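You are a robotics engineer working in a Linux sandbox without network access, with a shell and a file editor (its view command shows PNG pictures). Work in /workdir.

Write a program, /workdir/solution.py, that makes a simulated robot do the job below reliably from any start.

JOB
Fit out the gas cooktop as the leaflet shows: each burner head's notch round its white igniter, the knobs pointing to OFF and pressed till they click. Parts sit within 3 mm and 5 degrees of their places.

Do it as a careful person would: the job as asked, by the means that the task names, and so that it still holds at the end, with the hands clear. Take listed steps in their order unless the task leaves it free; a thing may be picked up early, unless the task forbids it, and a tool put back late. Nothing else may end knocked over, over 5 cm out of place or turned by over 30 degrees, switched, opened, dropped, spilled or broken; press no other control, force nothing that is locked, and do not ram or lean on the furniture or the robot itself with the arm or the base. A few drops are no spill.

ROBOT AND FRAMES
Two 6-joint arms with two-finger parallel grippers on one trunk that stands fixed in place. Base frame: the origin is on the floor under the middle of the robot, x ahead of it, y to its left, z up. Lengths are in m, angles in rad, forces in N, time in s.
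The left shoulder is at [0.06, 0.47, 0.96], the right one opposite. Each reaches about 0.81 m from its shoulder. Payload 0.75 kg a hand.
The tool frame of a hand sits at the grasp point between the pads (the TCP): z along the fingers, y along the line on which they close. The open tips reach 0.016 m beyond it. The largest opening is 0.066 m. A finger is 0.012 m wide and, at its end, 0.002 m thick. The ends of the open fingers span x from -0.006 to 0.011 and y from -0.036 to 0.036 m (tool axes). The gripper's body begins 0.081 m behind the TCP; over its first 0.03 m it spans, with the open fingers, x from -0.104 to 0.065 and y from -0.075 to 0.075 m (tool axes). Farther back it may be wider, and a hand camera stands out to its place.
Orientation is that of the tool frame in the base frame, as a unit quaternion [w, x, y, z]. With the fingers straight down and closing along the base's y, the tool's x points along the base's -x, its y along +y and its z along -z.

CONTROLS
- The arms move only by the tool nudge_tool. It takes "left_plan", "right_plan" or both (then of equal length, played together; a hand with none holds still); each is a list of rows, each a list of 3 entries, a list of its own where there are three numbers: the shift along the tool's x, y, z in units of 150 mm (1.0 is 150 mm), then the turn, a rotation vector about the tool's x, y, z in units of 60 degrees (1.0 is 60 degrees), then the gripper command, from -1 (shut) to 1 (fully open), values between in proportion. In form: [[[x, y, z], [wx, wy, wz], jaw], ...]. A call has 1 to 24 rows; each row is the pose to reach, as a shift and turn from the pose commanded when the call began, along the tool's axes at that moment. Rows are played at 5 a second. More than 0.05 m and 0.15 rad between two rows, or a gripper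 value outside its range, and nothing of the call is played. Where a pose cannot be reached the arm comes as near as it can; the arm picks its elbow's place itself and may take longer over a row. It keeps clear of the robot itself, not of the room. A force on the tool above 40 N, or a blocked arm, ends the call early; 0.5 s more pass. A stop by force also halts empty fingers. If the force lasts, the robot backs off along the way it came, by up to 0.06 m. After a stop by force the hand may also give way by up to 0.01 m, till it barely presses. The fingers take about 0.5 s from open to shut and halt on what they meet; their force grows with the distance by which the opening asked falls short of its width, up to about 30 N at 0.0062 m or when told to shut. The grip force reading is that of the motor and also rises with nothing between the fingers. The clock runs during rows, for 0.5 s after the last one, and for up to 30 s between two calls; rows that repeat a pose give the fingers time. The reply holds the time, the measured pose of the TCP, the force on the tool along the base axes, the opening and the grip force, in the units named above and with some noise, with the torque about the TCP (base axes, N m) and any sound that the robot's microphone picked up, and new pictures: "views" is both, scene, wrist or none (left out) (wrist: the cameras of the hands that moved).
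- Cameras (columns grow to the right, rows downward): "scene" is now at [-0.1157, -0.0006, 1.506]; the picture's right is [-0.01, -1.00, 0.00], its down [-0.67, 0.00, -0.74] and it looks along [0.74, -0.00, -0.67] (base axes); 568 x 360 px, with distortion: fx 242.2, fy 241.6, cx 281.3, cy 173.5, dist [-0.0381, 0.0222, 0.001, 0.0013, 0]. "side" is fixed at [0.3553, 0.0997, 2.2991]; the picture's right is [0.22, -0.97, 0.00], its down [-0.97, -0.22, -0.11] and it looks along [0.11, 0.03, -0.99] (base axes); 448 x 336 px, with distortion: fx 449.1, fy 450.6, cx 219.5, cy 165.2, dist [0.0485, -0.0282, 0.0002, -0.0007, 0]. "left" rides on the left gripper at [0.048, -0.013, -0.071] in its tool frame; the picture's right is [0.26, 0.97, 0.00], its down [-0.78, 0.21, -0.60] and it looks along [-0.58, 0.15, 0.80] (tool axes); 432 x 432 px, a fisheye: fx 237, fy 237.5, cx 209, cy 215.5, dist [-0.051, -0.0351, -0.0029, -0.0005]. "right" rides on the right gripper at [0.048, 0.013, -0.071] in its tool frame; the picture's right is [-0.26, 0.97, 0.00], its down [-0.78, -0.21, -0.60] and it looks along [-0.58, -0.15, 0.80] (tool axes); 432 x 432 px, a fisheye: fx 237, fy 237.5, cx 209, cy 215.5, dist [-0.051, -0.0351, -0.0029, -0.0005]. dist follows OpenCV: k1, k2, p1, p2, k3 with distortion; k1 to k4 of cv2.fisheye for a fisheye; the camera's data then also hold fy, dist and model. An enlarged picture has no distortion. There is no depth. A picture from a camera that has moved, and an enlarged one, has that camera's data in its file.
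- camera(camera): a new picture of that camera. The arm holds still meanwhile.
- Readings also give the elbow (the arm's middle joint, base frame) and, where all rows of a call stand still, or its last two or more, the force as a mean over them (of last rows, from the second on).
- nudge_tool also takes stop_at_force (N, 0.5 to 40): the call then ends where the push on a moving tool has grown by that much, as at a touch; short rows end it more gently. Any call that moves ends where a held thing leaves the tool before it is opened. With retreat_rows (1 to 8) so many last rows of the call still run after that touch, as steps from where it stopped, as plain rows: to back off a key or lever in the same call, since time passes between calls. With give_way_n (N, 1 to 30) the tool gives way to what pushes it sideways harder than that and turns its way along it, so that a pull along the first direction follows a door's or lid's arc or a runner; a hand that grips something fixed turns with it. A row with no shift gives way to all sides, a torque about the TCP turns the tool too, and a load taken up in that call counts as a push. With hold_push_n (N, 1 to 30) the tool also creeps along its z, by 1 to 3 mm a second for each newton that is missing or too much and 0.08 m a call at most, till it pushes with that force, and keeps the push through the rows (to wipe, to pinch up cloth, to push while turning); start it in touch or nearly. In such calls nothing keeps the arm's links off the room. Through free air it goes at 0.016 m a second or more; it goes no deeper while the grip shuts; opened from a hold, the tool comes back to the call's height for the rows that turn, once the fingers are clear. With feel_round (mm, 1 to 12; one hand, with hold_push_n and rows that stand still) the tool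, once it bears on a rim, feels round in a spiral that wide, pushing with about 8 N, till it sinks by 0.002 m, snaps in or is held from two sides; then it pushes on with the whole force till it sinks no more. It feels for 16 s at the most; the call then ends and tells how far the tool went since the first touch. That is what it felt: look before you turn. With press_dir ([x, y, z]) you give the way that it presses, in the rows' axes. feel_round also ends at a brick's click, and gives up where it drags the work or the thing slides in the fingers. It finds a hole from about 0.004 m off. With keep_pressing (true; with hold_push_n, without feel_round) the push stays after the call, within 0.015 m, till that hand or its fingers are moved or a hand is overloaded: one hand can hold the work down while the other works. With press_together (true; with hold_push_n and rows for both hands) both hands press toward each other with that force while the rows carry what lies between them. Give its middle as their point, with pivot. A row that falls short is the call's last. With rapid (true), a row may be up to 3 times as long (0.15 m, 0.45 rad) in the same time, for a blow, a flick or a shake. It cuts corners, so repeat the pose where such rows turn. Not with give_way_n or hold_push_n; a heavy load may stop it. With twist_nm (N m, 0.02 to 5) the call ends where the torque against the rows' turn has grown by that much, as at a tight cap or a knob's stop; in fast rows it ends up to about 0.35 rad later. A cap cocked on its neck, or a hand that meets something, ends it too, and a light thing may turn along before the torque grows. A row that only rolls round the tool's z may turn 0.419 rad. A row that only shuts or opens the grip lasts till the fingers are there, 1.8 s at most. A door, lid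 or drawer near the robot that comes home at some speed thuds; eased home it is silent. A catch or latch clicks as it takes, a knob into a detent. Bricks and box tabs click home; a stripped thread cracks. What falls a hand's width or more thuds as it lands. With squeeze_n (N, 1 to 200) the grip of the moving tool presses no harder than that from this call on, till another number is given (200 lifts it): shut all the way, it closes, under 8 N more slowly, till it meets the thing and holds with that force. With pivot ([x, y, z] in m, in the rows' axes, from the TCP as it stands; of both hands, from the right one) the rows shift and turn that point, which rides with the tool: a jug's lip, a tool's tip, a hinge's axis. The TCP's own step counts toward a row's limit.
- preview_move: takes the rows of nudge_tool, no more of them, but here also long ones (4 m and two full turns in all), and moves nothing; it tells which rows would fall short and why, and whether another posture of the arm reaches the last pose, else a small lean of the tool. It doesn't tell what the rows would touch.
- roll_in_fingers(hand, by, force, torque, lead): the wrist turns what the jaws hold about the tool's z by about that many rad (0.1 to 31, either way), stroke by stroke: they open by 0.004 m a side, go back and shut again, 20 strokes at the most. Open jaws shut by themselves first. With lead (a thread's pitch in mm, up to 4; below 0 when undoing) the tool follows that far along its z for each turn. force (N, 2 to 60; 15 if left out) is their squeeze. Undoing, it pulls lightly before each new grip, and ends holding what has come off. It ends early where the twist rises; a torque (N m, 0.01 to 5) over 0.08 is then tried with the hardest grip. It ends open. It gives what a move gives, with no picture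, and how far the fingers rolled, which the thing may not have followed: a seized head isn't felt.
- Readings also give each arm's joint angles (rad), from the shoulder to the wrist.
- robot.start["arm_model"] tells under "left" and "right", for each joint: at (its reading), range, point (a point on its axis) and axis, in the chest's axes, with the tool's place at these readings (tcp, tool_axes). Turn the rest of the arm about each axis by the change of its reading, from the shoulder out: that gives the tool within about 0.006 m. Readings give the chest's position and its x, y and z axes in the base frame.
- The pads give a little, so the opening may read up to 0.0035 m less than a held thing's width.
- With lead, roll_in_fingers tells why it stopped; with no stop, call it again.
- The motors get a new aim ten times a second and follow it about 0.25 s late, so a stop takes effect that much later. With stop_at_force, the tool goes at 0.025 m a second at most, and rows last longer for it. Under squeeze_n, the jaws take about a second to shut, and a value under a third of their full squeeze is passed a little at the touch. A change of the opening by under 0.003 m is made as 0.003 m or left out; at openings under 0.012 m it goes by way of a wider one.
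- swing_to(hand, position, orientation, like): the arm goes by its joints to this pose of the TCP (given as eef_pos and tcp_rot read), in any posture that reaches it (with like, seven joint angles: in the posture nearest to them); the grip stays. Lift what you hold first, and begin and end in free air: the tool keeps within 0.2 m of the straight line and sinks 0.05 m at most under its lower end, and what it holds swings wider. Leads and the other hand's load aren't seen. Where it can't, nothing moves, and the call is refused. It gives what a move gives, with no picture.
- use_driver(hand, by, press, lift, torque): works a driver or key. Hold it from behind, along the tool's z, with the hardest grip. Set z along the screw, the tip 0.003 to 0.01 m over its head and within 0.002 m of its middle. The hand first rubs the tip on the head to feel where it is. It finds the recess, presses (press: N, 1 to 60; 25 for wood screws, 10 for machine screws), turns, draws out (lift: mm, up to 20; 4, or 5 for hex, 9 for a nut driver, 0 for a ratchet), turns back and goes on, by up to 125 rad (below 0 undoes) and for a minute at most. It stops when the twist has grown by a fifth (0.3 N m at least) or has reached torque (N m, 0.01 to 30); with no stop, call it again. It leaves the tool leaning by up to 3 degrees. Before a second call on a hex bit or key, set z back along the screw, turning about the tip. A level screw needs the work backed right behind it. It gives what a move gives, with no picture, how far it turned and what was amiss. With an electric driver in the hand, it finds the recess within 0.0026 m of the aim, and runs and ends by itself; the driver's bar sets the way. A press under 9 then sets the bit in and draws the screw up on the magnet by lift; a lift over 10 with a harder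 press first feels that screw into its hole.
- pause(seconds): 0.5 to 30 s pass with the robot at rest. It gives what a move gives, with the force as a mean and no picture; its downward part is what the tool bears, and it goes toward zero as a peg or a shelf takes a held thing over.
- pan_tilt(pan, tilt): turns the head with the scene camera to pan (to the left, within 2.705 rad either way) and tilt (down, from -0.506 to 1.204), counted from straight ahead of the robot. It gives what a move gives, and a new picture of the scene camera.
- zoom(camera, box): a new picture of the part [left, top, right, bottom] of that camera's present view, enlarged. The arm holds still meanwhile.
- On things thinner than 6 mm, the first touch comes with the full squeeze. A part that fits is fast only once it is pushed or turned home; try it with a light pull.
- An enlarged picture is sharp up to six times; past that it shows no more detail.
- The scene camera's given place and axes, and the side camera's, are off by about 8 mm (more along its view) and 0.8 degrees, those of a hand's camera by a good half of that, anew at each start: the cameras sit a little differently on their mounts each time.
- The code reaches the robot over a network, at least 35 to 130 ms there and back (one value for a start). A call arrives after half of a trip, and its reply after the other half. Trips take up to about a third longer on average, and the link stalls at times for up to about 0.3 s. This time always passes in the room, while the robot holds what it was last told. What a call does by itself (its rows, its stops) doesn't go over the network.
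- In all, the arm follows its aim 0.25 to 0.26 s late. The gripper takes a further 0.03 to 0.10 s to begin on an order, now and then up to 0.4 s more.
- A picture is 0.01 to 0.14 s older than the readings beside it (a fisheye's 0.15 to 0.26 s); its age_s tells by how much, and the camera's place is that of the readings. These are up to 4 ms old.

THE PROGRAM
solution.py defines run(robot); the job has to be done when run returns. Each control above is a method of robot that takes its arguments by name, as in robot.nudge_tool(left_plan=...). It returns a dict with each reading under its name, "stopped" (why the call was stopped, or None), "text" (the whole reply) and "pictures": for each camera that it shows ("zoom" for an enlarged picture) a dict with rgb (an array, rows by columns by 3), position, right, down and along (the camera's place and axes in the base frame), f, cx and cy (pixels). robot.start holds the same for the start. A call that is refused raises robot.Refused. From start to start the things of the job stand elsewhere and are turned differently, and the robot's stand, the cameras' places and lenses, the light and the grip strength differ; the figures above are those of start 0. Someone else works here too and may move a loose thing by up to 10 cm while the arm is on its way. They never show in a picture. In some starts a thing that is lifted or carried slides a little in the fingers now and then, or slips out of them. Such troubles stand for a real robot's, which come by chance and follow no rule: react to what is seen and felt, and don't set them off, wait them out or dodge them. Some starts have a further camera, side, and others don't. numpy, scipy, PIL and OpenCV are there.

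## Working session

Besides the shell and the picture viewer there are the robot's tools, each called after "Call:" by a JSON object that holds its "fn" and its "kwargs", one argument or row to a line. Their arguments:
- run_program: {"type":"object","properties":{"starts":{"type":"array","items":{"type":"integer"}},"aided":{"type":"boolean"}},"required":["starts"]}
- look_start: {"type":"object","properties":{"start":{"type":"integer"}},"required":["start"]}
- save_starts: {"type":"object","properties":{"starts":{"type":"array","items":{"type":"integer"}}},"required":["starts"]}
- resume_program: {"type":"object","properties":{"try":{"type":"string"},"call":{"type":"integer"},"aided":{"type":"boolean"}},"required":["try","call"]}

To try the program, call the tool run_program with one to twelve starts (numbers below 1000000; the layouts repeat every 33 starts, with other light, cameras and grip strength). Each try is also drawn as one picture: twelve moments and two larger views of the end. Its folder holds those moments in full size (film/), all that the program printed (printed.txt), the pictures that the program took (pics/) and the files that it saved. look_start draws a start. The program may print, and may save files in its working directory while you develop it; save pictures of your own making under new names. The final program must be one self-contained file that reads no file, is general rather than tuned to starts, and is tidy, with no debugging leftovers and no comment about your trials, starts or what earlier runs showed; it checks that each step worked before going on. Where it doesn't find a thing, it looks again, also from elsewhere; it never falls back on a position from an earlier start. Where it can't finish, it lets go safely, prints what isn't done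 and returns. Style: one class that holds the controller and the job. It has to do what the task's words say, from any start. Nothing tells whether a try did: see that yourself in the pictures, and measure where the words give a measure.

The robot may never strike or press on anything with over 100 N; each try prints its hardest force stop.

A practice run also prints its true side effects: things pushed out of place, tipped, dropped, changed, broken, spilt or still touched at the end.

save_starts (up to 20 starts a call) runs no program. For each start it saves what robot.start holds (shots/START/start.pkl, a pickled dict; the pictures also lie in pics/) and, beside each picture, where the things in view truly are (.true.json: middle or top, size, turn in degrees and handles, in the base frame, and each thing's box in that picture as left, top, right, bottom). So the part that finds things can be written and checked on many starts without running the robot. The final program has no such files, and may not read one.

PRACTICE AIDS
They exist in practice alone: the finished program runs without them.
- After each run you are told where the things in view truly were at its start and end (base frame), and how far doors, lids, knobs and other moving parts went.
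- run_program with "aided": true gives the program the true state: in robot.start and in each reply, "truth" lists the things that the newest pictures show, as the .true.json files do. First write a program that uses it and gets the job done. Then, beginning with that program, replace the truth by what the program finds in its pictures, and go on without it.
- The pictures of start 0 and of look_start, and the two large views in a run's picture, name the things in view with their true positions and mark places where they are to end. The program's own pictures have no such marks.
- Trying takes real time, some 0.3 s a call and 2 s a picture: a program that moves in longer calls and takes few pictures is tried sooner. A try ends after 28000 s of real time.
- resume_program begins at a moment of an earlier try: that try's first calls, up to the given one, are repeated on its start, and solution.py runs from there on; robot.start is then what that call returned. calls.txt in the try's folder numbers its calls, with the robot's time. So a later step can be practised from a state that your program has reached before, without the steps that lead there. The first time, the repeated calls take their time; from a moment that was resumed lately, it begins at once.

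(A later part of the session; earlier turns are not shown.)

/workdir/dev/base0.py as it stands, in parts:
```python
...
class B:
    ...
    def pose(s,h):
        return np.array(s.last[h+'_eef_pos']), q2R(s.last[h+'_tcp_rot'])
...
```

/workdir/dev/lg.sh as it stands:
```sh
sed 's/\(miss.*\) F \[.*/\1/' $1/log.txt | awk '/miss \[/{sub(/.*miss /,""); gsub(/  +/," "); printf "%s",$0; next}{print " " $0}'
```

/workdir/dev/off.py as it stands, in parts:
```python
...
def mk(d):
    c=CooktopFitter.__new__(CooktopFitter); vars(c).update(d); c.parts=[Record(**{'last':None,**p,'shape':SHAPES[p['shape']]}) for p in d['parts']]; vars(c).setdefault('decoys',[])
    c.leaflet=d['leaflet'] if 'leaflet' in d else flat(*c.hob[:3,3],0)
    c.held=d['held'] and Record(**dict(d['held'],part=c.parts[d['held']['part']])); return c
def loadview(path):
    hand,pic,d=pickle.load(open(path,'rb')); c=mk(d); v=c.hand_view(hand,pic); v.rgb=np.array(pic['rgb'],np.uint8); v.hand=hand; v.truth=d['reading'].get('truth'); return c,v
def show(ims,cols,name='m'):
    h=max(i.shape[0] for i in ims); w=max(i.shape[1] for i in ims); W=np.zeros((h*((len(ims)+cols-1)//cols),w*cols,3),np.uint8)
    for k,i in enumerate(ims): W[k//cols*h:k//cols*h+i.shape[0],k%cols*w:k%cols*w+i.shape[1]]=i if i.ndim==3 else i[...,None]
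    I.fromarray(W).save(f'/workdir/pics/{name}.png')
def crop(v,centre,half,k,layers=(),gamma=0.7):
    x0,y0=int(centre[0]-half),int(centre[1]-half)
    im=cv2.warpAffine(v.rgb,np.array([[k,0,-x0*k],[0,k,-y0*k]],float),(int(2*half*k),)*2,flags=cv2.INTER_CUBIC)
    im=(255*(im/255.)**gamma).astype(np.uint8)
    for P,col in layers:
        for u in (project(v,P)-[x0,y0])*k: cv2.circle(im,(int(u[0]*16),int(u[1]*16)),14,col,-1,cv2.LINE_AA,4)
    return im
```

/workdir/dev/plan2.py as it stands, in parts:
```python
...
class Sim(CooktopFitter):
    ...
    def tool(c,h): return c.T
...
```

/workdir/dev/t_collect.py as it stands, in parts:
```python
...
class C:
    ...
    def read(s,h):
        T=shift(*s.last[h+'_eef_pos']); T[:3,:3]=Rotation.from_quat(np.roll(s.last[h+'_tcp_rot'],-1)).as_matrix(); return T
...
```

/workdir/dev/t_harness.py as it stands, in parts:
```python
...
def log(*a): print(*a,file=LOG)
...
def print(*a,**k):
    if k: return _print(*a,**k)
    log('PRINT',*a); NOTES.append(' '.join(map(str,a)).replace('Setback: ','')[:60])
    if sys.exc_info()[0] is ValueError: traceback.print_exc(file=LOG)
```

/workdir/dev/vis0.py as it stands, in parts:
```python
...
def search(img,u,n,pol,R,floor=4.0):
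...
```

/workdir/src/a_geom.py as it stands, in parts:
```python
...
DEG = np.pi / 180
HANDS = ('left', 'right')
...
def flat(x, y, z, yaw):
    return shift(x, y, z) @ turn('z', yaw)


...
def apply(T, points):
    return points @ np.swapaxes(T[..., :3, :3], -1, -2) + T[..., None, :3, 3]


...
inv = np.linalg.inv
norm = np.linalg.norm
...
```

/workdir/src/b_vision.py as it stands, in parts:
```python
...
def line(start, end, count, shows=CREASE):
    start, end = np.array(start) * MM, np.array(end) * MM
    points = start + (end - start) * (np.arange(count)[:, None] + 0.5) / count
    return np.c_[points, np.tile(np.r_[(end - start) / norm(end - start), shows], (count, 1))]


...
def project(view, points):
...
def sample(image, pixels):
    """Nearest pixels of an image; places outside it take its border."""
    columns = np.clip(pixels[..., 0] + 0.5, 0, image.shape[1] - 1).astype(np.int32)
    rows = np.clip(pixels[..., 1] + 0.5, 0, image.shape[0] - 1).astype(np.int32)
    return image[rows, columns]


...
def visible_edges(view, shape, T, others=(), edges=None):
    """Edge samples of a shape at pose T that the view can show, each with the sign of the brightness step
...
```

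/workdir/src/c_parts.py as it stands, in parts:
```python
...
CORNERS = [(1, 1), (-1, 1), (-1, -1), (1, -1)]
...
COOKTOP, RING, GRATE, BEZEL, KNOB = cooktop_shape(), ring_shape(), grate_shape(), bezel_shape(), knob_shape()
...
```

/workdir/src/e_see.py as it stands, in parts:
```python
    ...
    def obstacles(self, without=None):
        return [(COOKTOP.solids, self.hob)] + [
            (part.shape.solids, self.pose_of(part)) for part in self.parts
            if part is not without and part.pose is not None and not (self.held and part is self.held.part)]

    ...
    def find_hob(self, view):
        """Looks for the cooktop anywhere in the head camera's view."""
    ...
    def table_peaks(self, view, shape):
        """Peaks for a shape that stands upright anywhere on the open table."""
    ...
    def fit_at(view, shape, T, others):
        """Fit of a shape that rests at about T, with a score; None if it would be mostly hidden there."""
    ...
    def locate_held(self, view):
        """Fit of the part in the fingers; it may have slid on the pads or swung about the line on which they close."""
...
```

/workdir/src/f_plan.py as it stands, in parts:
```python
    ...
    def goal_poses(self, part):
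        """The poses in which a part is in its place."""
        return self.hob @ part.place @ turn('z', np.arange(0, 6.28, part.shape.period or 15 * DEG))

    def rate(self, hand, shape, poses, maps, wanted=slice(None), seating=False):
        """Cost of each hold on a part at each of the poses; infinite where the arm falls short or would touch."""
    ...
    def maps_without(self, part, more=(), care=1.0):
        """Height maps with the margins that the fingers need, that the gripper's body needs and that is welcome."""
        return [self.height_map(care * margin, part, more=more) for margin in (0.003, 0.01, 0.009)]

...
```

View /workdir/pics/m.png

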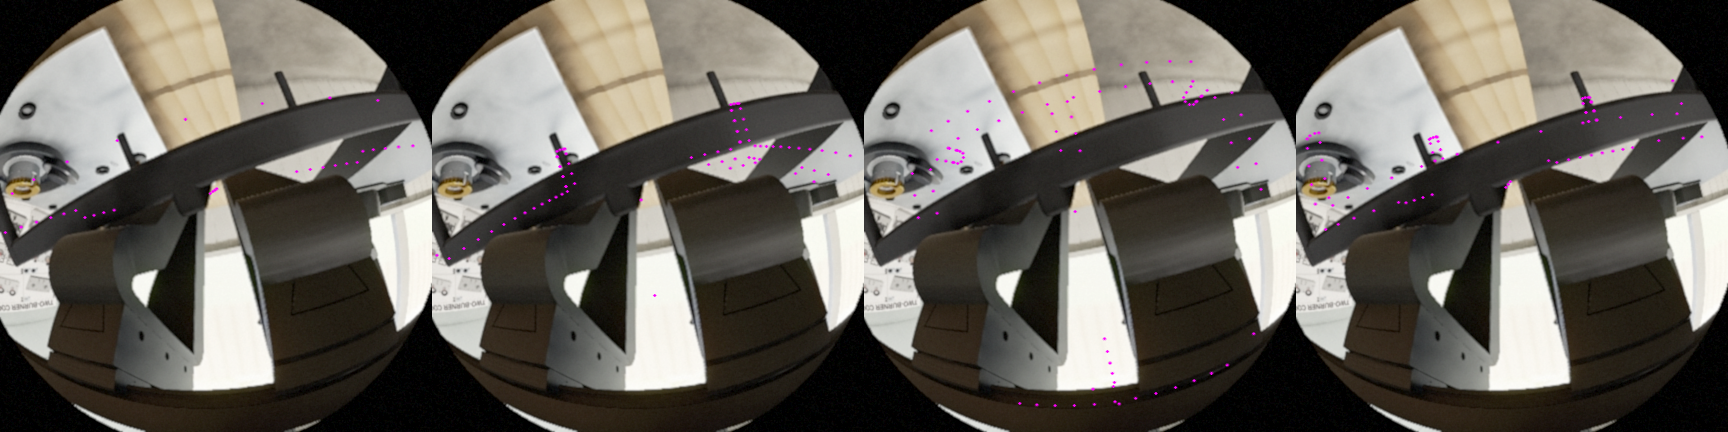

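```bash
cd /workdir; cat > dev/slides.py <<'E'
import sys,re,glob
for d in sorted(sum([glob.glob(f'/workdir/runs/{a}*') for a in sys.argv[1:]],[])):
    part=''; out=[]
    for l in open(d+'/log.txt'):
        if l.startswith('PLAN'): part=' '.join(l.split()[2:4]).replace(' left','').replace(' right','')
        m=re.search(r'(\d+)  held \[(.*) \| (.*)\] sup (\S+) \d+ tilt (\S+)',l)
        if m:
            a=[float(x) for x in m[2].split()]; b=[float(x) for x in m[3].split()]
            if max(map(abs,a))>2.2 or max(map(abs,b))>3 or float(m[4])<0.5: out.append(f'{m[1]} {part} [{m[2]}|{m[3]}] s{m[4]}')
        if ' STOP ' in l: out.append(l.strip()[:70]+' '+part)
    print(d[-11:],'; '.join(out)[:900])
E
timeout 60 python3 dev/slides.py 036 037; cat > /tmp/v2.py <<'E'
import pickle,glob
exec(open('/workdir/dev/off.py').read())
for d in sorted(glob.glob('/workdir/runs/03[67]*')):
    o={}
    for f in sorted(glob.glob(d+'/view_*.pkl')):
        hand,pic,s=pickle.load(open(f,'rb'))
        if s['held'] and s['parts'][s['held']['part']]['shape']=='grate': o.setdefault(hand,[]).append((s['reading'][hand+'_finger_force'],s['reading'][hand+'_opening']))
    print(d[-11:],{h:v[:2] for h,v in o.items()})
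E
timeout 200 python3 /tmp/v2.py
```

```text
/036_start1 41 drip ring [1.1 -1.0 -3.2|1.5 -0.6 0.3] s0.83; 69 drip ring [-2.3 0.9 -1.0|-0.5 0.6 0.3] s0.74; 90 drip ring [4.6 -1.1 -0.9|1.3 -0.5 0.3] s0.84; 355 bezel [-0.5 0.5 -0.4|-1.2 8.1 3.6] s0.91
036_start16 70 drip ring [1.1 1.0 2.5|-0.2 -2.2 1.1] s0.78; 199 small burner [1.6 -0.1 2.8|0.1 2.0 -0.0] s0.71
/036_start3 40 drip ring [-3.1 0.6 -1.5|-0.2 1.2 0.6] s0.74; 61 drip ring [2.8 -0.8 -1.0|1.1 -1.8 0.9] s0.81; 85 drip ring [-5.6 -0.3 -3.3|1.5 0.6 -0.4] s0.70; 116 large burner [2.1 0.0 6.9|-0.1 0.8 0.2] s0.78; 159 large burner [-0.6 1.0 -2.3|0.4 -0.4 -0.5] s0.62; 187 STOP stopped in row 8 (left hand): the held thing left the tool; t small burner
/036_start4 40 drip ring [-4.8 0.1 -3.6|-0.8 1.0 0.5] s0.63; 67 drip ring [4.2 -0.8 -1.5|1.5 -1.1 0.5] s0.69; 213 small burner [1.9 0.4 -3.9|0.1 -7.6 0.0] s0.69; 223 small burner [0.7 0.6 -0.2|-0.1 -13.8 -0.1] s0.84; 225 STOP stopped in row 3 (left hand): the force on the tool passed it small burner; 231 STOP stopped in row 6 (left hand): the force on the tool passed it small burner
/036_start5 78 drip ring [5.0 -0.9 -1.7|1.4 -1.5 0.8] s0.73; 240 small burner [1.0 -0.2 -2.7|-0.1 -0.7 0.4] s0.80; 529 knob [3.4 -0.2 -1.7|-0.2 13.2 -0.5] s0.73; 540 knob [3.5 -0.1 -3.3|0.4 24.3 -2.3] s0.94
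/036_start7 64 drip ring [4.3 0.7 -1.6|-0.3 -2.2 0.4] s0.68; 83 drip ring [4.6 -0.9 -1.5|1.4 -1.1 0.5] s0.81; 146 small burner [1.0 0.1 -1.3|0.3 3.6 0.2] s0.79
037_start12 82 drip ring [3.7 0.6 -1.4|-1.2 -0.4 -0.2] s0.72; 323 bezel [-1.1 0.5 1.7|0.0 12.8 -0.0] s0.30
037_start16 41 STOP stopped in row 7 (left hand): the held thing left the tool; th drip ring
037_start17 42 drip ring [5.7 -0.1 -3.7|-0.5 -1.9 0.6] s0.63; 47 drip ring [-0.9 -1.1 4.2|0.7 -0.9 -0.4] s0.73; 109 drip ring [-4.7 -0.3 -1.6|0.8 0.7 -0.4] s0.77; 171 small burner [1.0 0.0 -1.0|-0.2 5.1 -0.6] s0.84; 255 grate [-0.1 0.2 2.4|-0.1 0.7 0.5] s0.12; 257 grate [0.2 -0.2 2.1|-0.0 0.9 0.6] s0.11
/037_start3 40 drip ring [-2.8 0.8 -2.0|-0.6 1.4 0.8] s0.74; 67 drip ring [-5.9 -0.2 -3.0|1.1 0.3 -0.2] s0.72; 131 small burner [0.6 0.0 -0.4|-0.1 3.9 -0.5] s0.86
/037_start4 40 drip ring [-4.1 0.6 -1.8|-0.7 0.9 0.5] s0.63; 62 drip ring [3.7 -0.8 -1.4|1.6 -1.5 0.7] s0.63; 65 drip ring [0.1 0.9 8.6|-1.7 -0.9 -1.2] s0.72; 195 STOP stopped in row 2 (left hand): the held thing left the tool; t grate; 395 STOP stopped in row 13 (left hand): the force on the tool passed i knob; 405 STOP stopped in row 12 (left hand): the force on the tool passed i knob
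/037_start7 
/036_start1 {'left': [(33.2, 0.0066), (33.0, 0.0066)], 'right': [(33.3, 0.0066), (33.2, 0.0066)]}
036_start16 {'left': [(32.7, 0.0068), (33.0, 0.0068)], 'right': [(32.8, 0.0068), (32.7, 0.0068)]}
/036_start3 {}
/036_start4 {}
/036_start5 {'left': [(31.9, 0.0068), (31.8, 0.0068)], 'right': [(31.9, 0.0068), (31.9, 0.0068)]}
/036_start7 {'left': [(26.4, 0.0068), (25.9, 0.0068)], 'right': [(25.6, 0.0068), (26.0, 0.0068)]}
037_start12 {'left': [(23.2, 0.0068), (23.2, 0.0068)], 'right': [(22.7, 0.0068), (22.9, 0.0068)]}
037_start16 {}
037_start17 {'right': [(27.9, 0.0066), (27.7, 0.0073)]}
/037_start3 {'left': [(27.9, 0.0066), (28.0, 0.0066)], 'right': [(28.2, 0.0066), (28.0, 0.0066)]}
/037_start4 {'left': [(29.7, 0.0068), (30.6, 0.0068)], 'right': [(30.2, 0.0068), (29.8, 0.0068)]}
/037_start7 {'left': [(26.2, 0.0068), (26.4, 0.0067)], 'right': [(26.1, 0.0068), (26.0, 0.0068)]}
```

```bash
cd /workdir; sh dev/lg.sh runs/037_start16 | head -22 | cut -c1-260; echo; sh dev/lg.sh runs/037_start12 | awk '/PLAN . bezel/{f=1} f{print; n++} n>36{exit}' | cut -c1-230
```

```text
 7 SURVEY False missing []
 === MARK 7 over t 4.9 cpu 21
 === MARK 32  t 78.3 cpu 26
 PLAN 1 drip ring left lean 27 cost 1.7 seat [511.5 620.1 740.9] [589.2 217.8 786.8]
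 34  part drip ring [2.4 2.0 0.7 | 0.0 -0.1 0.0] sup 0.86 133
[ 0.4 -0.1 1.9] 36  part drip ring [-0.4 -0.4 -0.9 | -0.0 -0.0 0.0] sup 0.80 116
[0.6 0.7 1.2] 40  held [0.6 -1.2 -1.3 | 0.9 -0.9 0.4] sup 0.76 80 tilt 1.1 op 0.0027
 40 LIFTED grip vs plan [3.2 -1.2 -0.6 | 1.1 -0.6 0.3]
 41 STOP stopped in row 7 (left hand): the held thing left the tool; the commanded pose is now the measured one
 41 TEXT stopped in row 7 (left hand): the held thing left the tool; the commanded pose is now the measured one
 PRINT Setback: stopped in row 7 (left hand): the held thing left the tool; the commanded pose is now the measured one
 49 FOUND drip ring (array([530.4, 583.2, 739.6]), 0) [(np.float64(1.23), 468, -331, 741), (np.float64(1.13), 530, 583, 740), (np.float64(1.1), 529, 582, 741), (np.float64(0.44), 546, 596, 741)] TRUE [([0.533, 0.584, 0.747], 0), ([0.47, -0.331, 0.747], 0)]
 49 SURVEY [-0.2 -0.0 0.0 | 0.0 0.0 -0.0] missing []
 === MARK 49 over t 98.2 cpu 30
 PLAN 1 drip ring left lean 27 cost inf seat [530.4 583.2 739.6] [589.  217.8 786.8]
 PRINT Setback: the drip ring is out of reach
 53 SURVEY [0.1 0.0 0.0 | 0.0 0.0 0.0] missing []
 === MARK 53 over t 98.2 cpu 31
 PLAN 1 drip ring left lean 27 cost inf seat [530.4 583.2 739.6] [589.1 217.8 786.8]
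 PRINT Setback: the drip ring is out of reach
 57 SURVEY [-0.0 0.0 0.0 | 0.0 0.0 0.0] missing []
 === MARK 57 over t 98.2 cpu 33

 PLAN 8 bezel left lean 0 cost 1.4 seat [372.  470.5 741.5] [481.3 266.2 787.4]
 300  part bezel [-0.1 0.1 0.3 | 0.0 0.0 -0.0] sup 0.79 89
[ 0.3 -1.6 1.6] 302  part bezel [-1.1 -8.6 -0.0 | -0.0 0.0 -0.0] sup 0.03 2
 PRINT Setback: the bezel is not where it was
 309 FOUND bezel (array([447.4, 456.1, 741.5]), 0) [(np.float64(1.27), 447, 456, 742), (np.float64(1.19), 528, -158, 741), (np.float64(0.79), 433, 449, 751), (np.float64(0.6), 869, -38, 741)] TRUE [([0.44, 0.453, 0.744], 0), ([0.5
 309 SURVEY [-0.3 -0.8 0.0 | 0.0 0.0 0.1] missing []
 === MARK 309 over t 479.1 cpu 34
 PLAN 8 bezel left lean 0 cost 1.4 seat [447.4 456.1 741.5] [481.  265.3 787.4]
 311  part bezel [-0.9 0.3 0.1 | 0.0 0.0 -0.0] sup 0.92 61
[-2.2 -1.1 0.7][ 1.7 -0.2 1.4] 314  part bezel [0.3 -0.3 0.2 | -0.0 -0.0 0.0] sup 0.96 30
[-1.6 -1. 1.3][1.4 0.1 3. ][ 1.2 0.1 -1.1] 320  held [0.5 -0.2 -0.3 | -0.1 -0.1 0.0] sup 0.60 60 tilt 0.3 op 0.0471
 320 LIFTED grip vs plan [-0.0 -0.2 -1.8 | -0.2 -0.1 0.3]
 323  held [-1.1 0.5 1.7 | 0.0 12.8 -0.0] sup 0.30 29 tilt 12.6 op 0.0464
 PRINT Setback: the bezel does not show in the fingers
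[ 4.3 -1.1 7.7][0.5 0.1 5.8][1.8 0.8 4.2] 330  lower [1.8 0.8 16.2 | 0.1 -0.5 -0.1] -> [1.2 0.0 0.3 | -0.0 -0.1 -0.0] F [-0.7, 1.2, 16.9]
 331  relax [-0.7, 1.2, 16.9] -> [4.6, -2.1, -0.5] [0.0 -0.1 0.0 | -0.0 -0.0 0.0]
 341 FOUND bezel (array([554.3, 317.4, 836.4]), 13) [(np.float64(1.21), 528, -158, 741), (np.float64(0.87), 554, 317, 836), (np.float64(0.79), 538, 313, 836), (np.float64(0.71), 574, 305, 814)] TRUE [([0.485, 0.333, 0.79], 0), ([0
 341 SURVEY [-0.1 -0.0 0.0 | 0.0 0.0 -0.0] missing []
 === MARK 341 over t 527.7 cpu 38
 PLAN 8 bezel left lean 0 cost 4.5 put_down [554.3 317.4 836.4] [480.  340.  787.4]
 343  part bezel [-5.7 2.4 -0.3 | -0.0 0.0 -0.0] sup 0.30 34
 PRINT Setback: the bezel is not where it was
 350 FOUND bezel (array([569.6, 309.1, 813.9]), 26) [(np.float64(1.21), 528, -158, 741), (np.float64(0.85), 649, 391, 824), (np.float64(0.81), 570, 309, 814), (np.float64(0.8), 538, 314, 836)] TRUE [([0.485, 0.333, 0.79], 0), ([0.
 350 SURVEY [-0.0 0.0 0.0 | 0.0 0.0 -0.0] missing []
 === MARK 350 over t 542.3 cpu 42
 PLAN 8 bezel left lean 18 cost inf seat [569.6 309.1 813.9] [480.9 265.3 787.4]
 PRINT Setback: the bezel is out of reach
 354 SURVEY [-0.0 0.0 0.0 | 0.0 0.0 0.0] missing []
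 === MARK 354 over t 542.3 cpu 45
 PLAN 8 bezel left lean 18 cost inf seat [569.6 309.1 813.9] [480.8 265.3 787.4]
 PRINT Setback: the bezel is out of reach
 358 SURVEY [-0.0 -0.0 0.0 | 0.0 0.0 -0.0] missing []
 === MARK 358 over t 542.3 cpu 48
 PLAN 8 bezel left lean 18 cost inf seat [569.6 309.1 813.9] [480.8 265.3 787.4]
 PRINT Setback: the bezel is out of reach
 362 SURVEY [-0.0 0.0 0.0 | 0.0 0.0 0.0] missing []
 === MARK 362 over t 542.3 cpu 51
```

```bash
cd /workdir; sh dev/lg.sh runs/037_start4 | awk '/ 19[0-9] /{f=1} f{print; n++} n>26{exit}' | cut -c1-230; echo ......; sh dev/lg.sh runs/037_start4 | awk '/PLAN .. knob/{f=1} f{print; n++} n>70{exit}' | grep -E "PLAN|STOP|PRINT|lower|INS|SURV|TEXT" | cut -c1-200; grep -n -B3 "no way" runs/037_start4/log.txt | cut -c1-200
```

```text
 190  part grate [-0.1 0.5 0.2 | -0.0 -0.0 0.1] sup 0.97 131
[0.3 0.5 0.4] 192  part grate [-0.2 -0.2 -0.3 | -0.0 -0.0 -0.1] sup 0.99 102
[0.8 0.1 0. ] 195 STOP stopped in row 2 (left hand): the held thing left the tool; the commanded pose is now the measured one
 195 TEXT stopped in row 2 (left hand): the held thing left the tool; the commanded pose is now the measured one
 PRINT Setback: stopped in row 2 (left hand): the held thing left the tool; the commanded pose is now the measured one
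 203 FOUND grate (array([660.9, 583.5, 740. ]), 0) [(np.float64(1.47), 679, -252, 740), (np.float64(1.45), 661, 584, 740), (np.float64(1.45), 661, 583, 740), (np.float64(0.51), 644, 502, 740)] TRUE [([0.667, 0.581, 0.765], 0), ([0
 203 SURVEY [-0.0 0.0 0.0 | 0.0 0.0 0.0] missing []
 === MARK 203 over t 337.8 cpu 47
 PLAN 7 grate left lean 17 cost 2.8 seat [660.9 583.5 740. ] [502.6 329.4 786.2]
 205  part grate [0.3 0.8 0.3 | 0.0 -0.1 0.1] sup 0.97 126
[0.3 0.1 1.4] 207  part grate [-0.1 -0.3 0.1 | -0.0 -0.0 0.0] sup 0.98 94
[0.7 0.1 1.3] 211  held [-0.2 0.1 0.1 | 0.1 -0.2 0.0] sup 0.89 58 tilt 0.6 op 0.0068
 211 LIFTED grip vs plan [1.1 0.1 0.7 | -0.2 -0.1 -0.0]
 214  held [0.1 0.2 -0.0 | -0.0 -0.0 -0.0] sup 0.77 50 tilt 0.1 op 0.0068
 214  hob [-0.7 0.9 0.9 | 0.2 -0.0 0.2] sup 0.98 47
[1. 0.1 3.1] 216  held [0.0 0.0 0.0 | -0.1 -0.0 -0.0] sup 0.78 50 tilt 0.4 op 0.0068
 216  hob [-0.4 0.2 0.4 | 0.1 -0.0 0.1] sup 0.98 40
[1.6 0.4 2.5][-2.4 1.4 -1.1][1.2 1.4 2.1][ 0.4 -0.1 2.3] 221  lower [0.3 -0.2 8.9 | -0.2 -0.4 0.1] -> [0.3 -1.1 0.3 | -0.3 -0.4 0.1] F [0.6, 1.7, 2.8]
 221 INSERT grate True [0.3 -1.1 0.3 | -0.3 -0.4 0.1] TRUE (-1.1 1.4 0.5 tilt 0 yaw 0)
 222  relax [0.6, 1.7, 2.8] -> [0.6, 0.8, -7.0] [-0.5 0.1 0.1 | 0.1 0.1 -0.1]
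 226  hob [1.1 -0.1 0.9 | 0.1 -0.1 -0.2] sup 0.85 59
 226  part grate [-0.0 -1.0 -0.5 | -0.0 -0.2 -0.0] sup 0.82 89
 226 INSPECT grate ok [-0.1 -1.0 -0.5 | -0.0 -0.2 -0.0] TRUE (-0.1 1.4 -0.5 tilt 0 yaw 0)
 === MARK 226  t 387.8 cpu 47
 PLAN 6 grate right lean 45 cost 39.0 pass_over [ 679.3 -252.3  740.1] [380.    0.  826.2]
 230  part grate [1.0 -2.2 0.9 | -0.3 -0.1 -0.5] sup 0.98 136
[-2.7 2.7 -1.7][ 0.1 0.1 -2.2] 233  part grate [-0.2 0.1 -0.1 | -0.3 -0.0 0.1] sup 0.92 107
......
 PLAN 11 knob left lean 9 cost 6.4 put_down [372.7 181.3 740. ] [450.  580.  740.2]
[0.8 0.7 0.9] 329  lower [0.8 0.7 12.9 | -0.1 -0.4 0.2] -> [0.6 0.6 -0.3 | -0.1 -0.5 0.1] F [1.5, 0.9, 4.6]
 PLAN 11 knob left lean 17 cost 2.4 seat [450.  580.  740.2] [634.8 264.6 794.2]
[0.6 0.6 0.5][-0.5 0.8 -0.4][0.8 0.7 0.6][-0. 0.5 -0.3] 351  lower [-0.0 0.5 17.2 | -0.1 0.1 0.2] -> [0.2 0.4 7.6 | -0.1 0.1 0.2] F [2.7, -0.8, 2.9]
 352  lower [0.2 0.4 7.6 | -0.1 0.1 0.2] -> [1.4 -0.2 1.6 | -0.3 -0.3 0.2] F [1.3, 0.1, 5.2]
 359 TEXT heard: snap
 359 INSERT knob True [-2.6 0.0 -0.6 | -0.0 0.7 0.1] TRUE (-0.7 0.2 0.5 tilt 1 yaw -1)
 364 INSPECT knob ok [-0.8 -0.1 0.2 | -0.0 0.0 -0.7] TRUE (0.3 0.1 0.5 tilt 0 yaw -1)
 PLAN 10 knob left lean 24 cost 4.0 seat [341.9 118.7 740. ] [639.9 174.1 794.2]
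[ 0.2 0.6 -2.7] 379  lower [0.2 0.6 14.8 | 0.1 0.3 0.2] -> [0.7 0.1 9.4 | -0.1 0.2 0.2] F [4.7, -2.0, 4.2]
 380  lower [0.7 0.1 9.4 | -0.1 0.2 0.2] -> [1.5 -0.3 1.8 | 0.0 -0.4 0.2] F [1.7, -0.1, 5.5]
 387 TEXT heard: snap
 387 INSERT knob True [-2.0 0.3 0.1 | -0.0 0.9 0.2] TRUE (0.0 0.3 0.5 tilt 1 yaw 0)
 392 INSPECT knob ok [-0.7 0.3 0.2 | -0.1 0.0 0.2] TRUE (0.0 0.3 0.5 tilt 0 yaw 0)
 395 STOP stopped in row 13 (left hand): the force on the tool passed its limit at 40 N (the readings are from after the stop); the commanded pose is now the measured one
 395 TEXT stops so far: 1, the hardest at 40 N / stopped in row 13 (left hand): the force on the tool passed its limit at 40 N (the readings are from after the stop); the commanded pose is now the mea
 PRINT Setback: stopped in row 13 (left hand): the force on the tool passed its limit at 40 N (the readings are from after the stop); the commanded pose is now the measured one
 396 TEXT stops so far: 1, the hardest at 40 N
 397 TEXT stops so far: 1, the hardest at 40 N
 398 TEXT stops so far: 1, the hardest at 40 N
 402 SURVEY [1.1 -0.0 0.0 | 0.0 0.0 -0.3] missing []
 403 TEXT stops so far: 1, the hardest at 40 N
 404 TEXT stops so far: 1, the hardest at 40 N
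 405 STOP stopped in row 12 (left hand): the force on the tool passed its limit at 40 N (the readings are from after the stop); the commanded pose is now the measured one
 405 TEXT stops so far: 2, the hardest at 40 N / stopped in row 12 (left hand): the force on the tool passed its limit at 40 N (the readings are from after the stop); the commanded pose is now the mea
 PRINT Setback: stopped in row 12 (left hand): the force on the tool passed its limit at 40 N (the readings are from after the stop); the commanded pose is now the measured one
 406 TEXT stops so far: 2, the hardest at 40 N
 407 TEXT stops so far: 2, the hardest at 40 N
 408 TEXT stops so far: 2, the hardest at 40 N
 412 SURVEY [0.9 -0.2 0.0 | 0.0 0.0 -0.3] missing []
 PRINT The cooktop is fitted out.
142-175  hob [-0.3 -0.6 0.4 | 0.0 -0.0 -0.1] sup 0.90 99
143-176    miss [ 1.   0.3 -1. ] F [2.6, -1.9, 3.3]
144-179  relax [27.0, -14.5, -10.9] -> [1.2, -1.8, -5.2] [-0.1 0.1 -0.1 | 0.0 -0.0 -0.1]
145:PRINT Setback: it found no way there; nothing moved
```

```bash
cd /workdir; cat > /tmp/v1.py <<'E'
exec(open('/workdir/dev/off.py').read())
v,d=pickle.load(open('/workdir/runs/037_start17/scene_101.pkl','rb')); c=mk(d)
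tr=d['reading'].get('truth'); print([(t['name'],t['centre'],t['size'],t['yaw']) for t in tr if 'leaf' in t['name'] or 'grate' in t['name'] or 'cooktop' in t['name']])
seen=c.find_hob(v); v.pose=c.scene_fix@v.pose; c.hob=c.scene_fix@seen
T=flat(0.793,0.444,0.74,179*DEG)
for dx in (0,0.005,0.01):
  T=flat(0.793+dx,0.444,0.74,179*DEG)
  print(sample(v.blue,project(v,apply(T,GRATE.face))).round(2))
  f=c.fit_at(v,GRATE,T,c.obstacles()); print(f and (f.score,f.pose[:3,3]))
print([(round(s,2),T[:2,3]) for s,T in c.table_peaks(v,GRATE)])
v.rgb=np.clip(v.image,0,255).astype(np.uint8)
show([crop(v,project(v,T[:3,3]),90,4,[(apply(f.pose,GRATE.face),(255,0,255))]),cv2.resize(np.clip(v.blue*500+100,0,255).astype(np.uint8)[:200,380:620],None,fx=3,fy=3)],2)
print('--16')
c=mk(pickle.load(open('/workdir/runs/037_start16/state_49.pkl','rb'))); p=c.parts[1]; maps=c.maps_without(p)
print([(q.shape.name,(q.pose[:3,3]*1e3).round()) for q in c.parts if norm(q.pose[:2,3]-p.pose[:2,3])<0.2], p.pose.round(3))
for h in HANDS: print(h,c.rate(h,p.shape,p.pose[None],maps).min(), c.rate(h,p.shape,c.goal_poses(p),maps,seating=True).min())
E
timeout 200 python3 /tmp/v1.py
```

```text
[('gas cooktop', [0.584, 0.127, 0.777], [0.46, 0.27, 0.074], -99.0), ('burner grate', [0.793, 0.444, 0.765], [0.165, 0.165, 0.051], 179.0), ('burner grate', [0.722, -0.235, 0.765], [0.165, 0.165, 0.051], -174.0)]
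[ 0.05 -0.04 -0.    0.16  0.01  0.02 -0.03  0.16  0.01  0.04 -0.03  0.16  0.04  0.01 -0.    0.16]
(np.float64(0.6908698134405454), array([0.79, 0.45, 0.74]))
[ 0.02 -0.07 -0.01  0.07 -0.02 -0.02 -0.03  0.07 -0.01  0.05 -0.03  0.08 -0.01 -0.03 -0.01  0.08]
(np.float64(0.1101659600970108), array([0.8 , 0.45, 0.74]))
[-0.02 -0.07 -0.05  0.   -0.05 -0.02 -0.04  0.   -0.02  0.04 -0.04 -0.01 -0.02 -0.06 -0.05 -0.01]
(np.float64(0.0925822524420808), array([0.8 , 0.45, 0.74]))
[(np.float64(0.17), array([ 0.2 , -0.44])), (np.float64(0.13), array([ 0.2 , -0.47])), (np.float64(0.12), array([ 0.22, -0.44])), (np.float64(0.05), array([ 0.2 , -0.37])), (np.float64(0.04), array([ 0.2 , -0.36])), (np.float64(-1.0), array([ 0.2 , -0.38])), (np.float64(0.08), array([0.23, 0.69])), (np.float64(0.08), array([0.23, 0.67])), (np.float64(0.07), array([0.22, 0.66])), (np.float64(0.1), array([0.25, 0.77])), (np.float64(0.09), array([0.24, 0.72])), (np.float64(0.09), array([0.24, 0.76])), (np.float64(0.07), array([0.2, 0.9])), (np.float64(0.07), array([0.27, 0.87])), (np.float64(0.07), array([0.21, 0.92])), (np.float64(0.02), array([0.44, 0.3 ])), (np.float64(-0.0), array([0.44, 0.28])), (np.float64(-1.0), array([0.44, 0.29])), (np.float64(0.02), array([0.4, 0.7])), (np.float64(-0.02), array([0.34, 0.7 ])), (np.float64(-1.0), array([0.34, 0.7 ])), (np.float64(0.06), array([0.4 , 0.73])), (np.float64(0.05), array([0.33, 0.82])), (np.float64(0.04), array([0.41, 0.82])), (np.float64(0.07), array([0.44, 0.93])), (np.float64(0.06), array([0.37, 0.89])), (np.float64(0.05), array([0.38, 0.91])), (np.float64(0.07), array([0.47, 0.34])), (np.float64(0.07), array([0.47, 0.32])), (np.float64(0.05), array([0.44, 0.29])), (np.float64(0.09), array([0.47, 0.35])), (np.float64(0.04), array([0.46, 0.34])), (np.float64(-0.03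), array([0.45, 0.35])), (np.float64(0.05), array([0.44, 0.75])), (np.float64(0.05), array([0.52, 0.82])), (np.float64(0.04), array([0.45, 0.77])), (np.float64(0.12), array([0.55, 0.94])), (np.float64(0.11), array([0.54, 0.93])), (np.float64(0.1), array([0.52, 0.93])), (np.float64(0.02), array([ 0.63, -0.11])), (np.float64(-1.0), array([ 0.62, -0.12])), (np.float64(-1.0), array([ 0.62, -0.12])), (np.float64(0.04), array([0.59, 0.37])), (np.float64(0.03), array([0.66, 0.37])), (np.float64(-0.02), array([0.67, 0.36])), (np.float64(0.03), array([0.67, 0.77])), (np.float64(0.03), array([0.57, 0.8 ])), (np.float64(0.03), array([0.59, 0.81])), (np.float64(0.16), array([0.6 , 0.94])), (np.float64(0.12), array([0.57, 0.94])), (np.float64(0.12), array([0.64, 0.94])), (np.float64(0.9), array([ 0.73, -0.22])), (np.float64(-1.0), array([ 0.73, -0.22])), (np.float64(-1.0), array([ 0.73, -0.22])), (np.float64(-0.01), array([ 0.72, -0.06])), (np.float64(-1.0), array([ 0.71, -0.06])), (np.float64(-1.0), array([ 0.71, -0.06])), (np.float64(0.1), array([0.79, 0.08])), (np.float64(0.09), array([0.74, 0.08])), (np.float64(0.09), array([0.79, 0.05])), (np.float64(0.12), array([0.76, 0.16])), (np.float64(0.11), array([0.78, 0.19])), (np.float64(0.11), array([0.75, 0.14])), (np.float64(0.16), array([0.77, 0.3 ])), (np.float64(0.13), array([0.75, 0.27])), (np.float64(0.13), array([0.75, 0.29])), (np.float64(0.12), array([0.78, 0.36])), (np.float64(0.1), array([0.72, 0.36])), (np.float64(0.08), array([0.75, 0.34])), (np.float64(0.04), array([0.71, 0.78])), (np.float64(0.03), array([0.73, 0.8 ])), (np.float64(0.03), array([0.76, 0.82])), (np.float64(0.12), array([0.71, 0.94])), (np.float64(0.1), array([0.7 , 0.93])), (np.float64(0.09), array([0.77, 0.94])), (np.float64(0.03), array([0.82, 0.38])),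 (np.float64(0.01), array([0.91, 0.38])), (np.float64(-1.0), array([0.82, 0.38])), (np.float64(0.06), array([0.81, 0.77])), (np.float64(0.06), array([0.88, 0.82])), (np.float64(0.05), array([0.83, 0.78])), (np.float64(0.08), array([0.88, 0.82])), (np.float64(0.07), array([0.83, 0.88])), (np.float64(0.05), array([0.8 , 0.86]))]
--16
[('drip ring', array([530., 583., 740.])), ('small burner head', array([595., 454., 741.]))] [[ 1.    0.03  0.    0.53]
 [-0.03  1.    0.    0.58]
 [-0.   -0.    1.    0.74]
 [ 0.    0.    0.    1.  ]]
left inf 0.6514091352942581
right inf inf
```

View /workdir/pics/m.png

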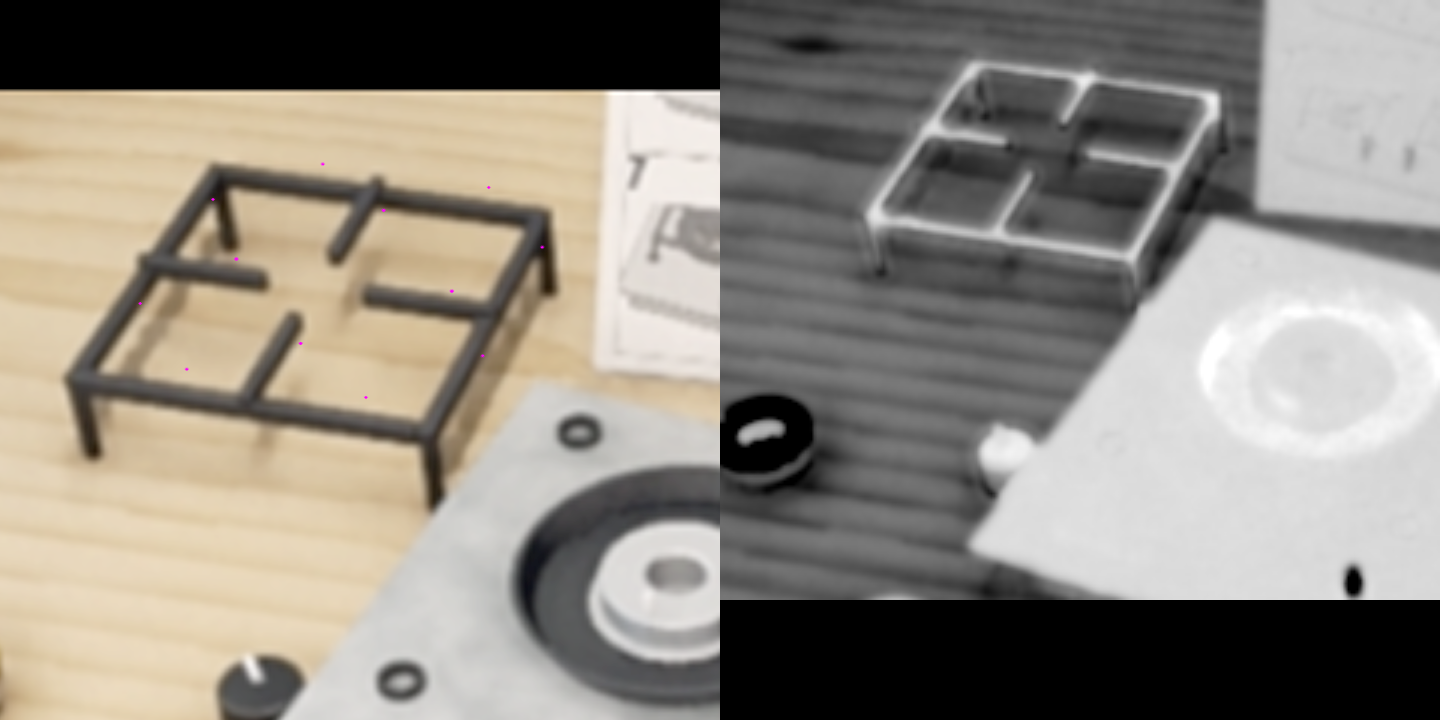

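```bash
cd /workdir; cat > /tmp/v1.py <<'E'
exec(open('/workdir/dev/off.py').read())
ims=[]
for n in (320,323):
    c,v=loadview(f'/workdir/runs/037_start12/view_{n}.pkl'); T=v.tool@c.held.grip
    print([(t['centre'],t['tilt']) for t in v.truth if 'bezel' in t['name']],T[:3,3])
    f=c.locate_held(v)
    ims.append(crop(v,project(v,T[:3,3]),90,3,[(apply(f.pose,visible_edges(v,BEZEL,f.pose)[:,:3]),(255,0,255))]))
show(ims,2)
E
timeout 200 python3 /tmp/v1.py; grep -h -A0 "PLAN tow" runs/03[67]*/log.txt | uniq | head -0; for d in runs/03[67]*; do echo $d $(grep SURVEY $d/log.txt | grep -o "\[[-0-9. ]*|[-0-9. ]*\]" | tr -d '[]|' | awk '{if ($1*$1+$2*$2>25) printf "(%d %d %d) ",$1,$2,$6}'); done; cat dev/plan2.py | head -50
```

```text
[([0.44, 0.452, 0.764], 0), ([0.517, -0.162, 0.744], 0)] [0.45 0.46 0.76]
[([0.476, 0.258, 0.844], 97), ([0.517, -0.162, 0.744], 0)] [0.48 0.26 0.84]
runs/036_start1 (-7 4 -1)
runs/036_start16 (-41 23 7) (-30 7 6) (-37 16 4)
runs/036_start3
runs/036_start4
runs/036_start5 (-42 26 -9) (-31 19 -6) (55 -28 12)
runs/036_start7 (-18 9 -4)
runs/037_start12 (-22 10 -5)
runs/037_start16
runs/037_start17 (-38 24 -9)
runs/037_start3 (-25 17 -6) (-4 3 -1)
runs/037_start4 (-42 18 1)
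runs/037_start7 (-18 9 -4)
exec(open('/workdir/dev/plan1.py').read().split("if __name__")[0])
class Sim(CooktopFitter):
    def carry_out(c,b):
        p=b.part; name=b.action.__name__
        if np.isinf(b.cost): c.txt+=' X'; b.target=c.goal_poses(p)[0]; name='seat'
        else: c.txt+=' %s%s%.0f/%.0f'%(p.shape.name.split()[-1][0] if name!='seat' or 1 else '',b.hand[0].upper(),lean(b.hold),b.cost%30)+dict(seat='',put_down='^>' if b.target[2,3]>0.76 else '>',pass_over='P',slide='D')[name]
        c.held=None; p.pose=b.target
        if name=='pass_over': c.held=Record(part=p,hand='right',grip=inv(b.hold)); c.T=b.target@b.hold
        if name=='seat': p.fitted=True; p.pose=inv(c.hob)@b.target
    def tool(c,h): return c.T
    def park(c,h): pass
    def travel(c,h,T,o=None): c.T=T
    def hand_view(c,h): pass
    def locate_hob(c,v): pass
    def settle(c,h,T,*a): c.T=T
    def shut_on(c,*a): pass
    def relax(c,*a): pass
    def start_over(c): pass
    def glide(c,h,way,step=0):
        if step==0.003 and c.next_part():
            way=way*(1-0.005/norm(way)); c.hob=c.slid(apply(c.T,np.array([[0.003,0,0.011]]))[0],way); c.txt+=' TOW%.0f(L%.0f)'%(norm(way)*1e3,lean(c.T))
        elif step==0.003:
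            d=way/norm(way); way=way-0.027*d; p=apply(c.T,np.array([[0,0,0.016]]))[0]+0.025*d; c.hob=c.slid(p,way); c.txt+=' PUSH%.0f room %.2f -> %s'%(norm(way)*1e3,joint_room(inverse(h,shift(z=-0.08)@c.T)),(gap(c.hob,c.hob_home)[[0,1,5]]*[1e3,1e3,57]).round())
for s in map(int,sys.argv[1:]):
    c=world(s); c.__class__=Sim; c.hob_home=c.hob; c.txt=''; t0=time.time()
    try:
        for k in range(40):
            if not c.advance(): break
    except RuntimeError as e: c.txt+=' SETBACK '+str(e)
    print(s,c.txt,'%.0fs'%(time.time()-t0),flush=True)
```

View /workdir/pics/m.png

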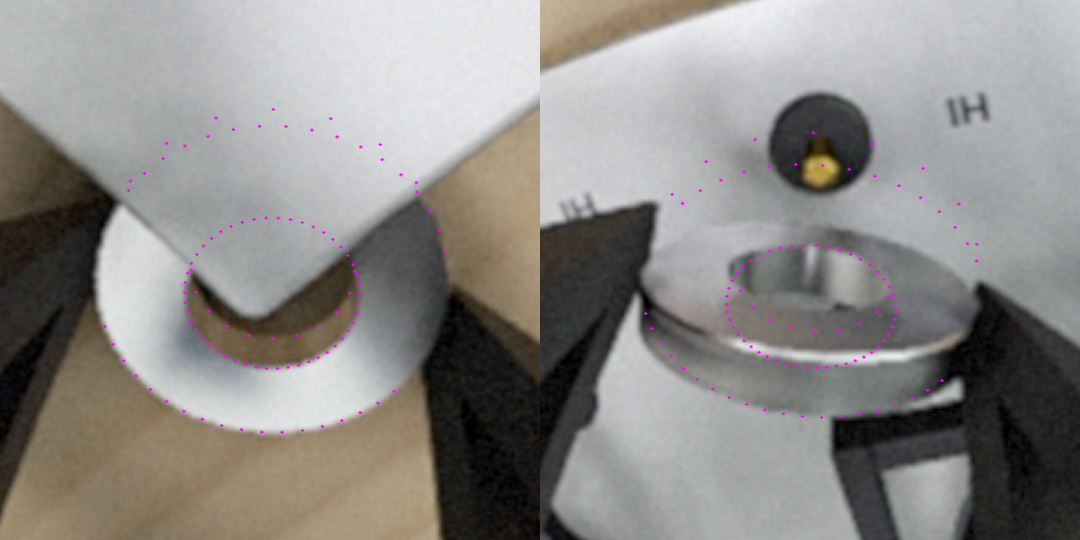

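```bash
cd /workdir; cat > /tmp/v1.py <<'E'
exec(open('/workdir/dev/off.py').read())
# views with the camera low and outside the hob
L=[]
for f in sorted(glob.glob('/workdir/runs/037*/view_*.pkl'))[::2]:
    hand,pic,d=pickle.load(open(f,'rb'))
    e=apply(inv(d['hob']),np.array([pic['position']]))[0]; out=max(abs(e[0])-0.135,abs(e[1])-0.23)
    if 0.05<out<0.2 and e[2]<0.06:
        c,v=loadview(f); P=apply(c.hob,COOKTOP.edges[-64:,:3]); L.append((sample(v.valid,project(v,P)).sum()*(e[2]<0.045),f,e))
L.sort(key=lambda l:-l[0]); ims=[]
for n,f,e in L[:3]:
    print(n,f,e); c,v=loadview(f); lay=[]
    for ins,col in ((0,(255,0,0)),(15,(0,255,0)),(30,(0,128,255))):
        rim=[((134.8-ins)*a,(229.6-ins)*b,-46) for a,b in CORNERS]; lay.append((apply(c.hob,np.vstack([line(rim[i-1],rim[i],30) for i in range(4)])[:,:3]),col))
    ims.append(crop(v,(216,170),170,1.8,lay,0.5))
show(ims,3)
E
timeout 250 python3 /tmp/v1.py
```

```text
0 /workdir/runs/037_start12/view_154.pkl [-0.19  0.11  0.05]
0 /workdir/runs/037_start12/view_172.pkl [-0.31 -0.24  0.06]
0 /workdir/runs/037_start12/view_302.pkl [-0.27  0.23  0.06]/tmp/v1.py:9: RuntimeWarning: overflow encountered in scalar negative
  L.sort(key=lambda l:-l[0]); ims=[]
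```

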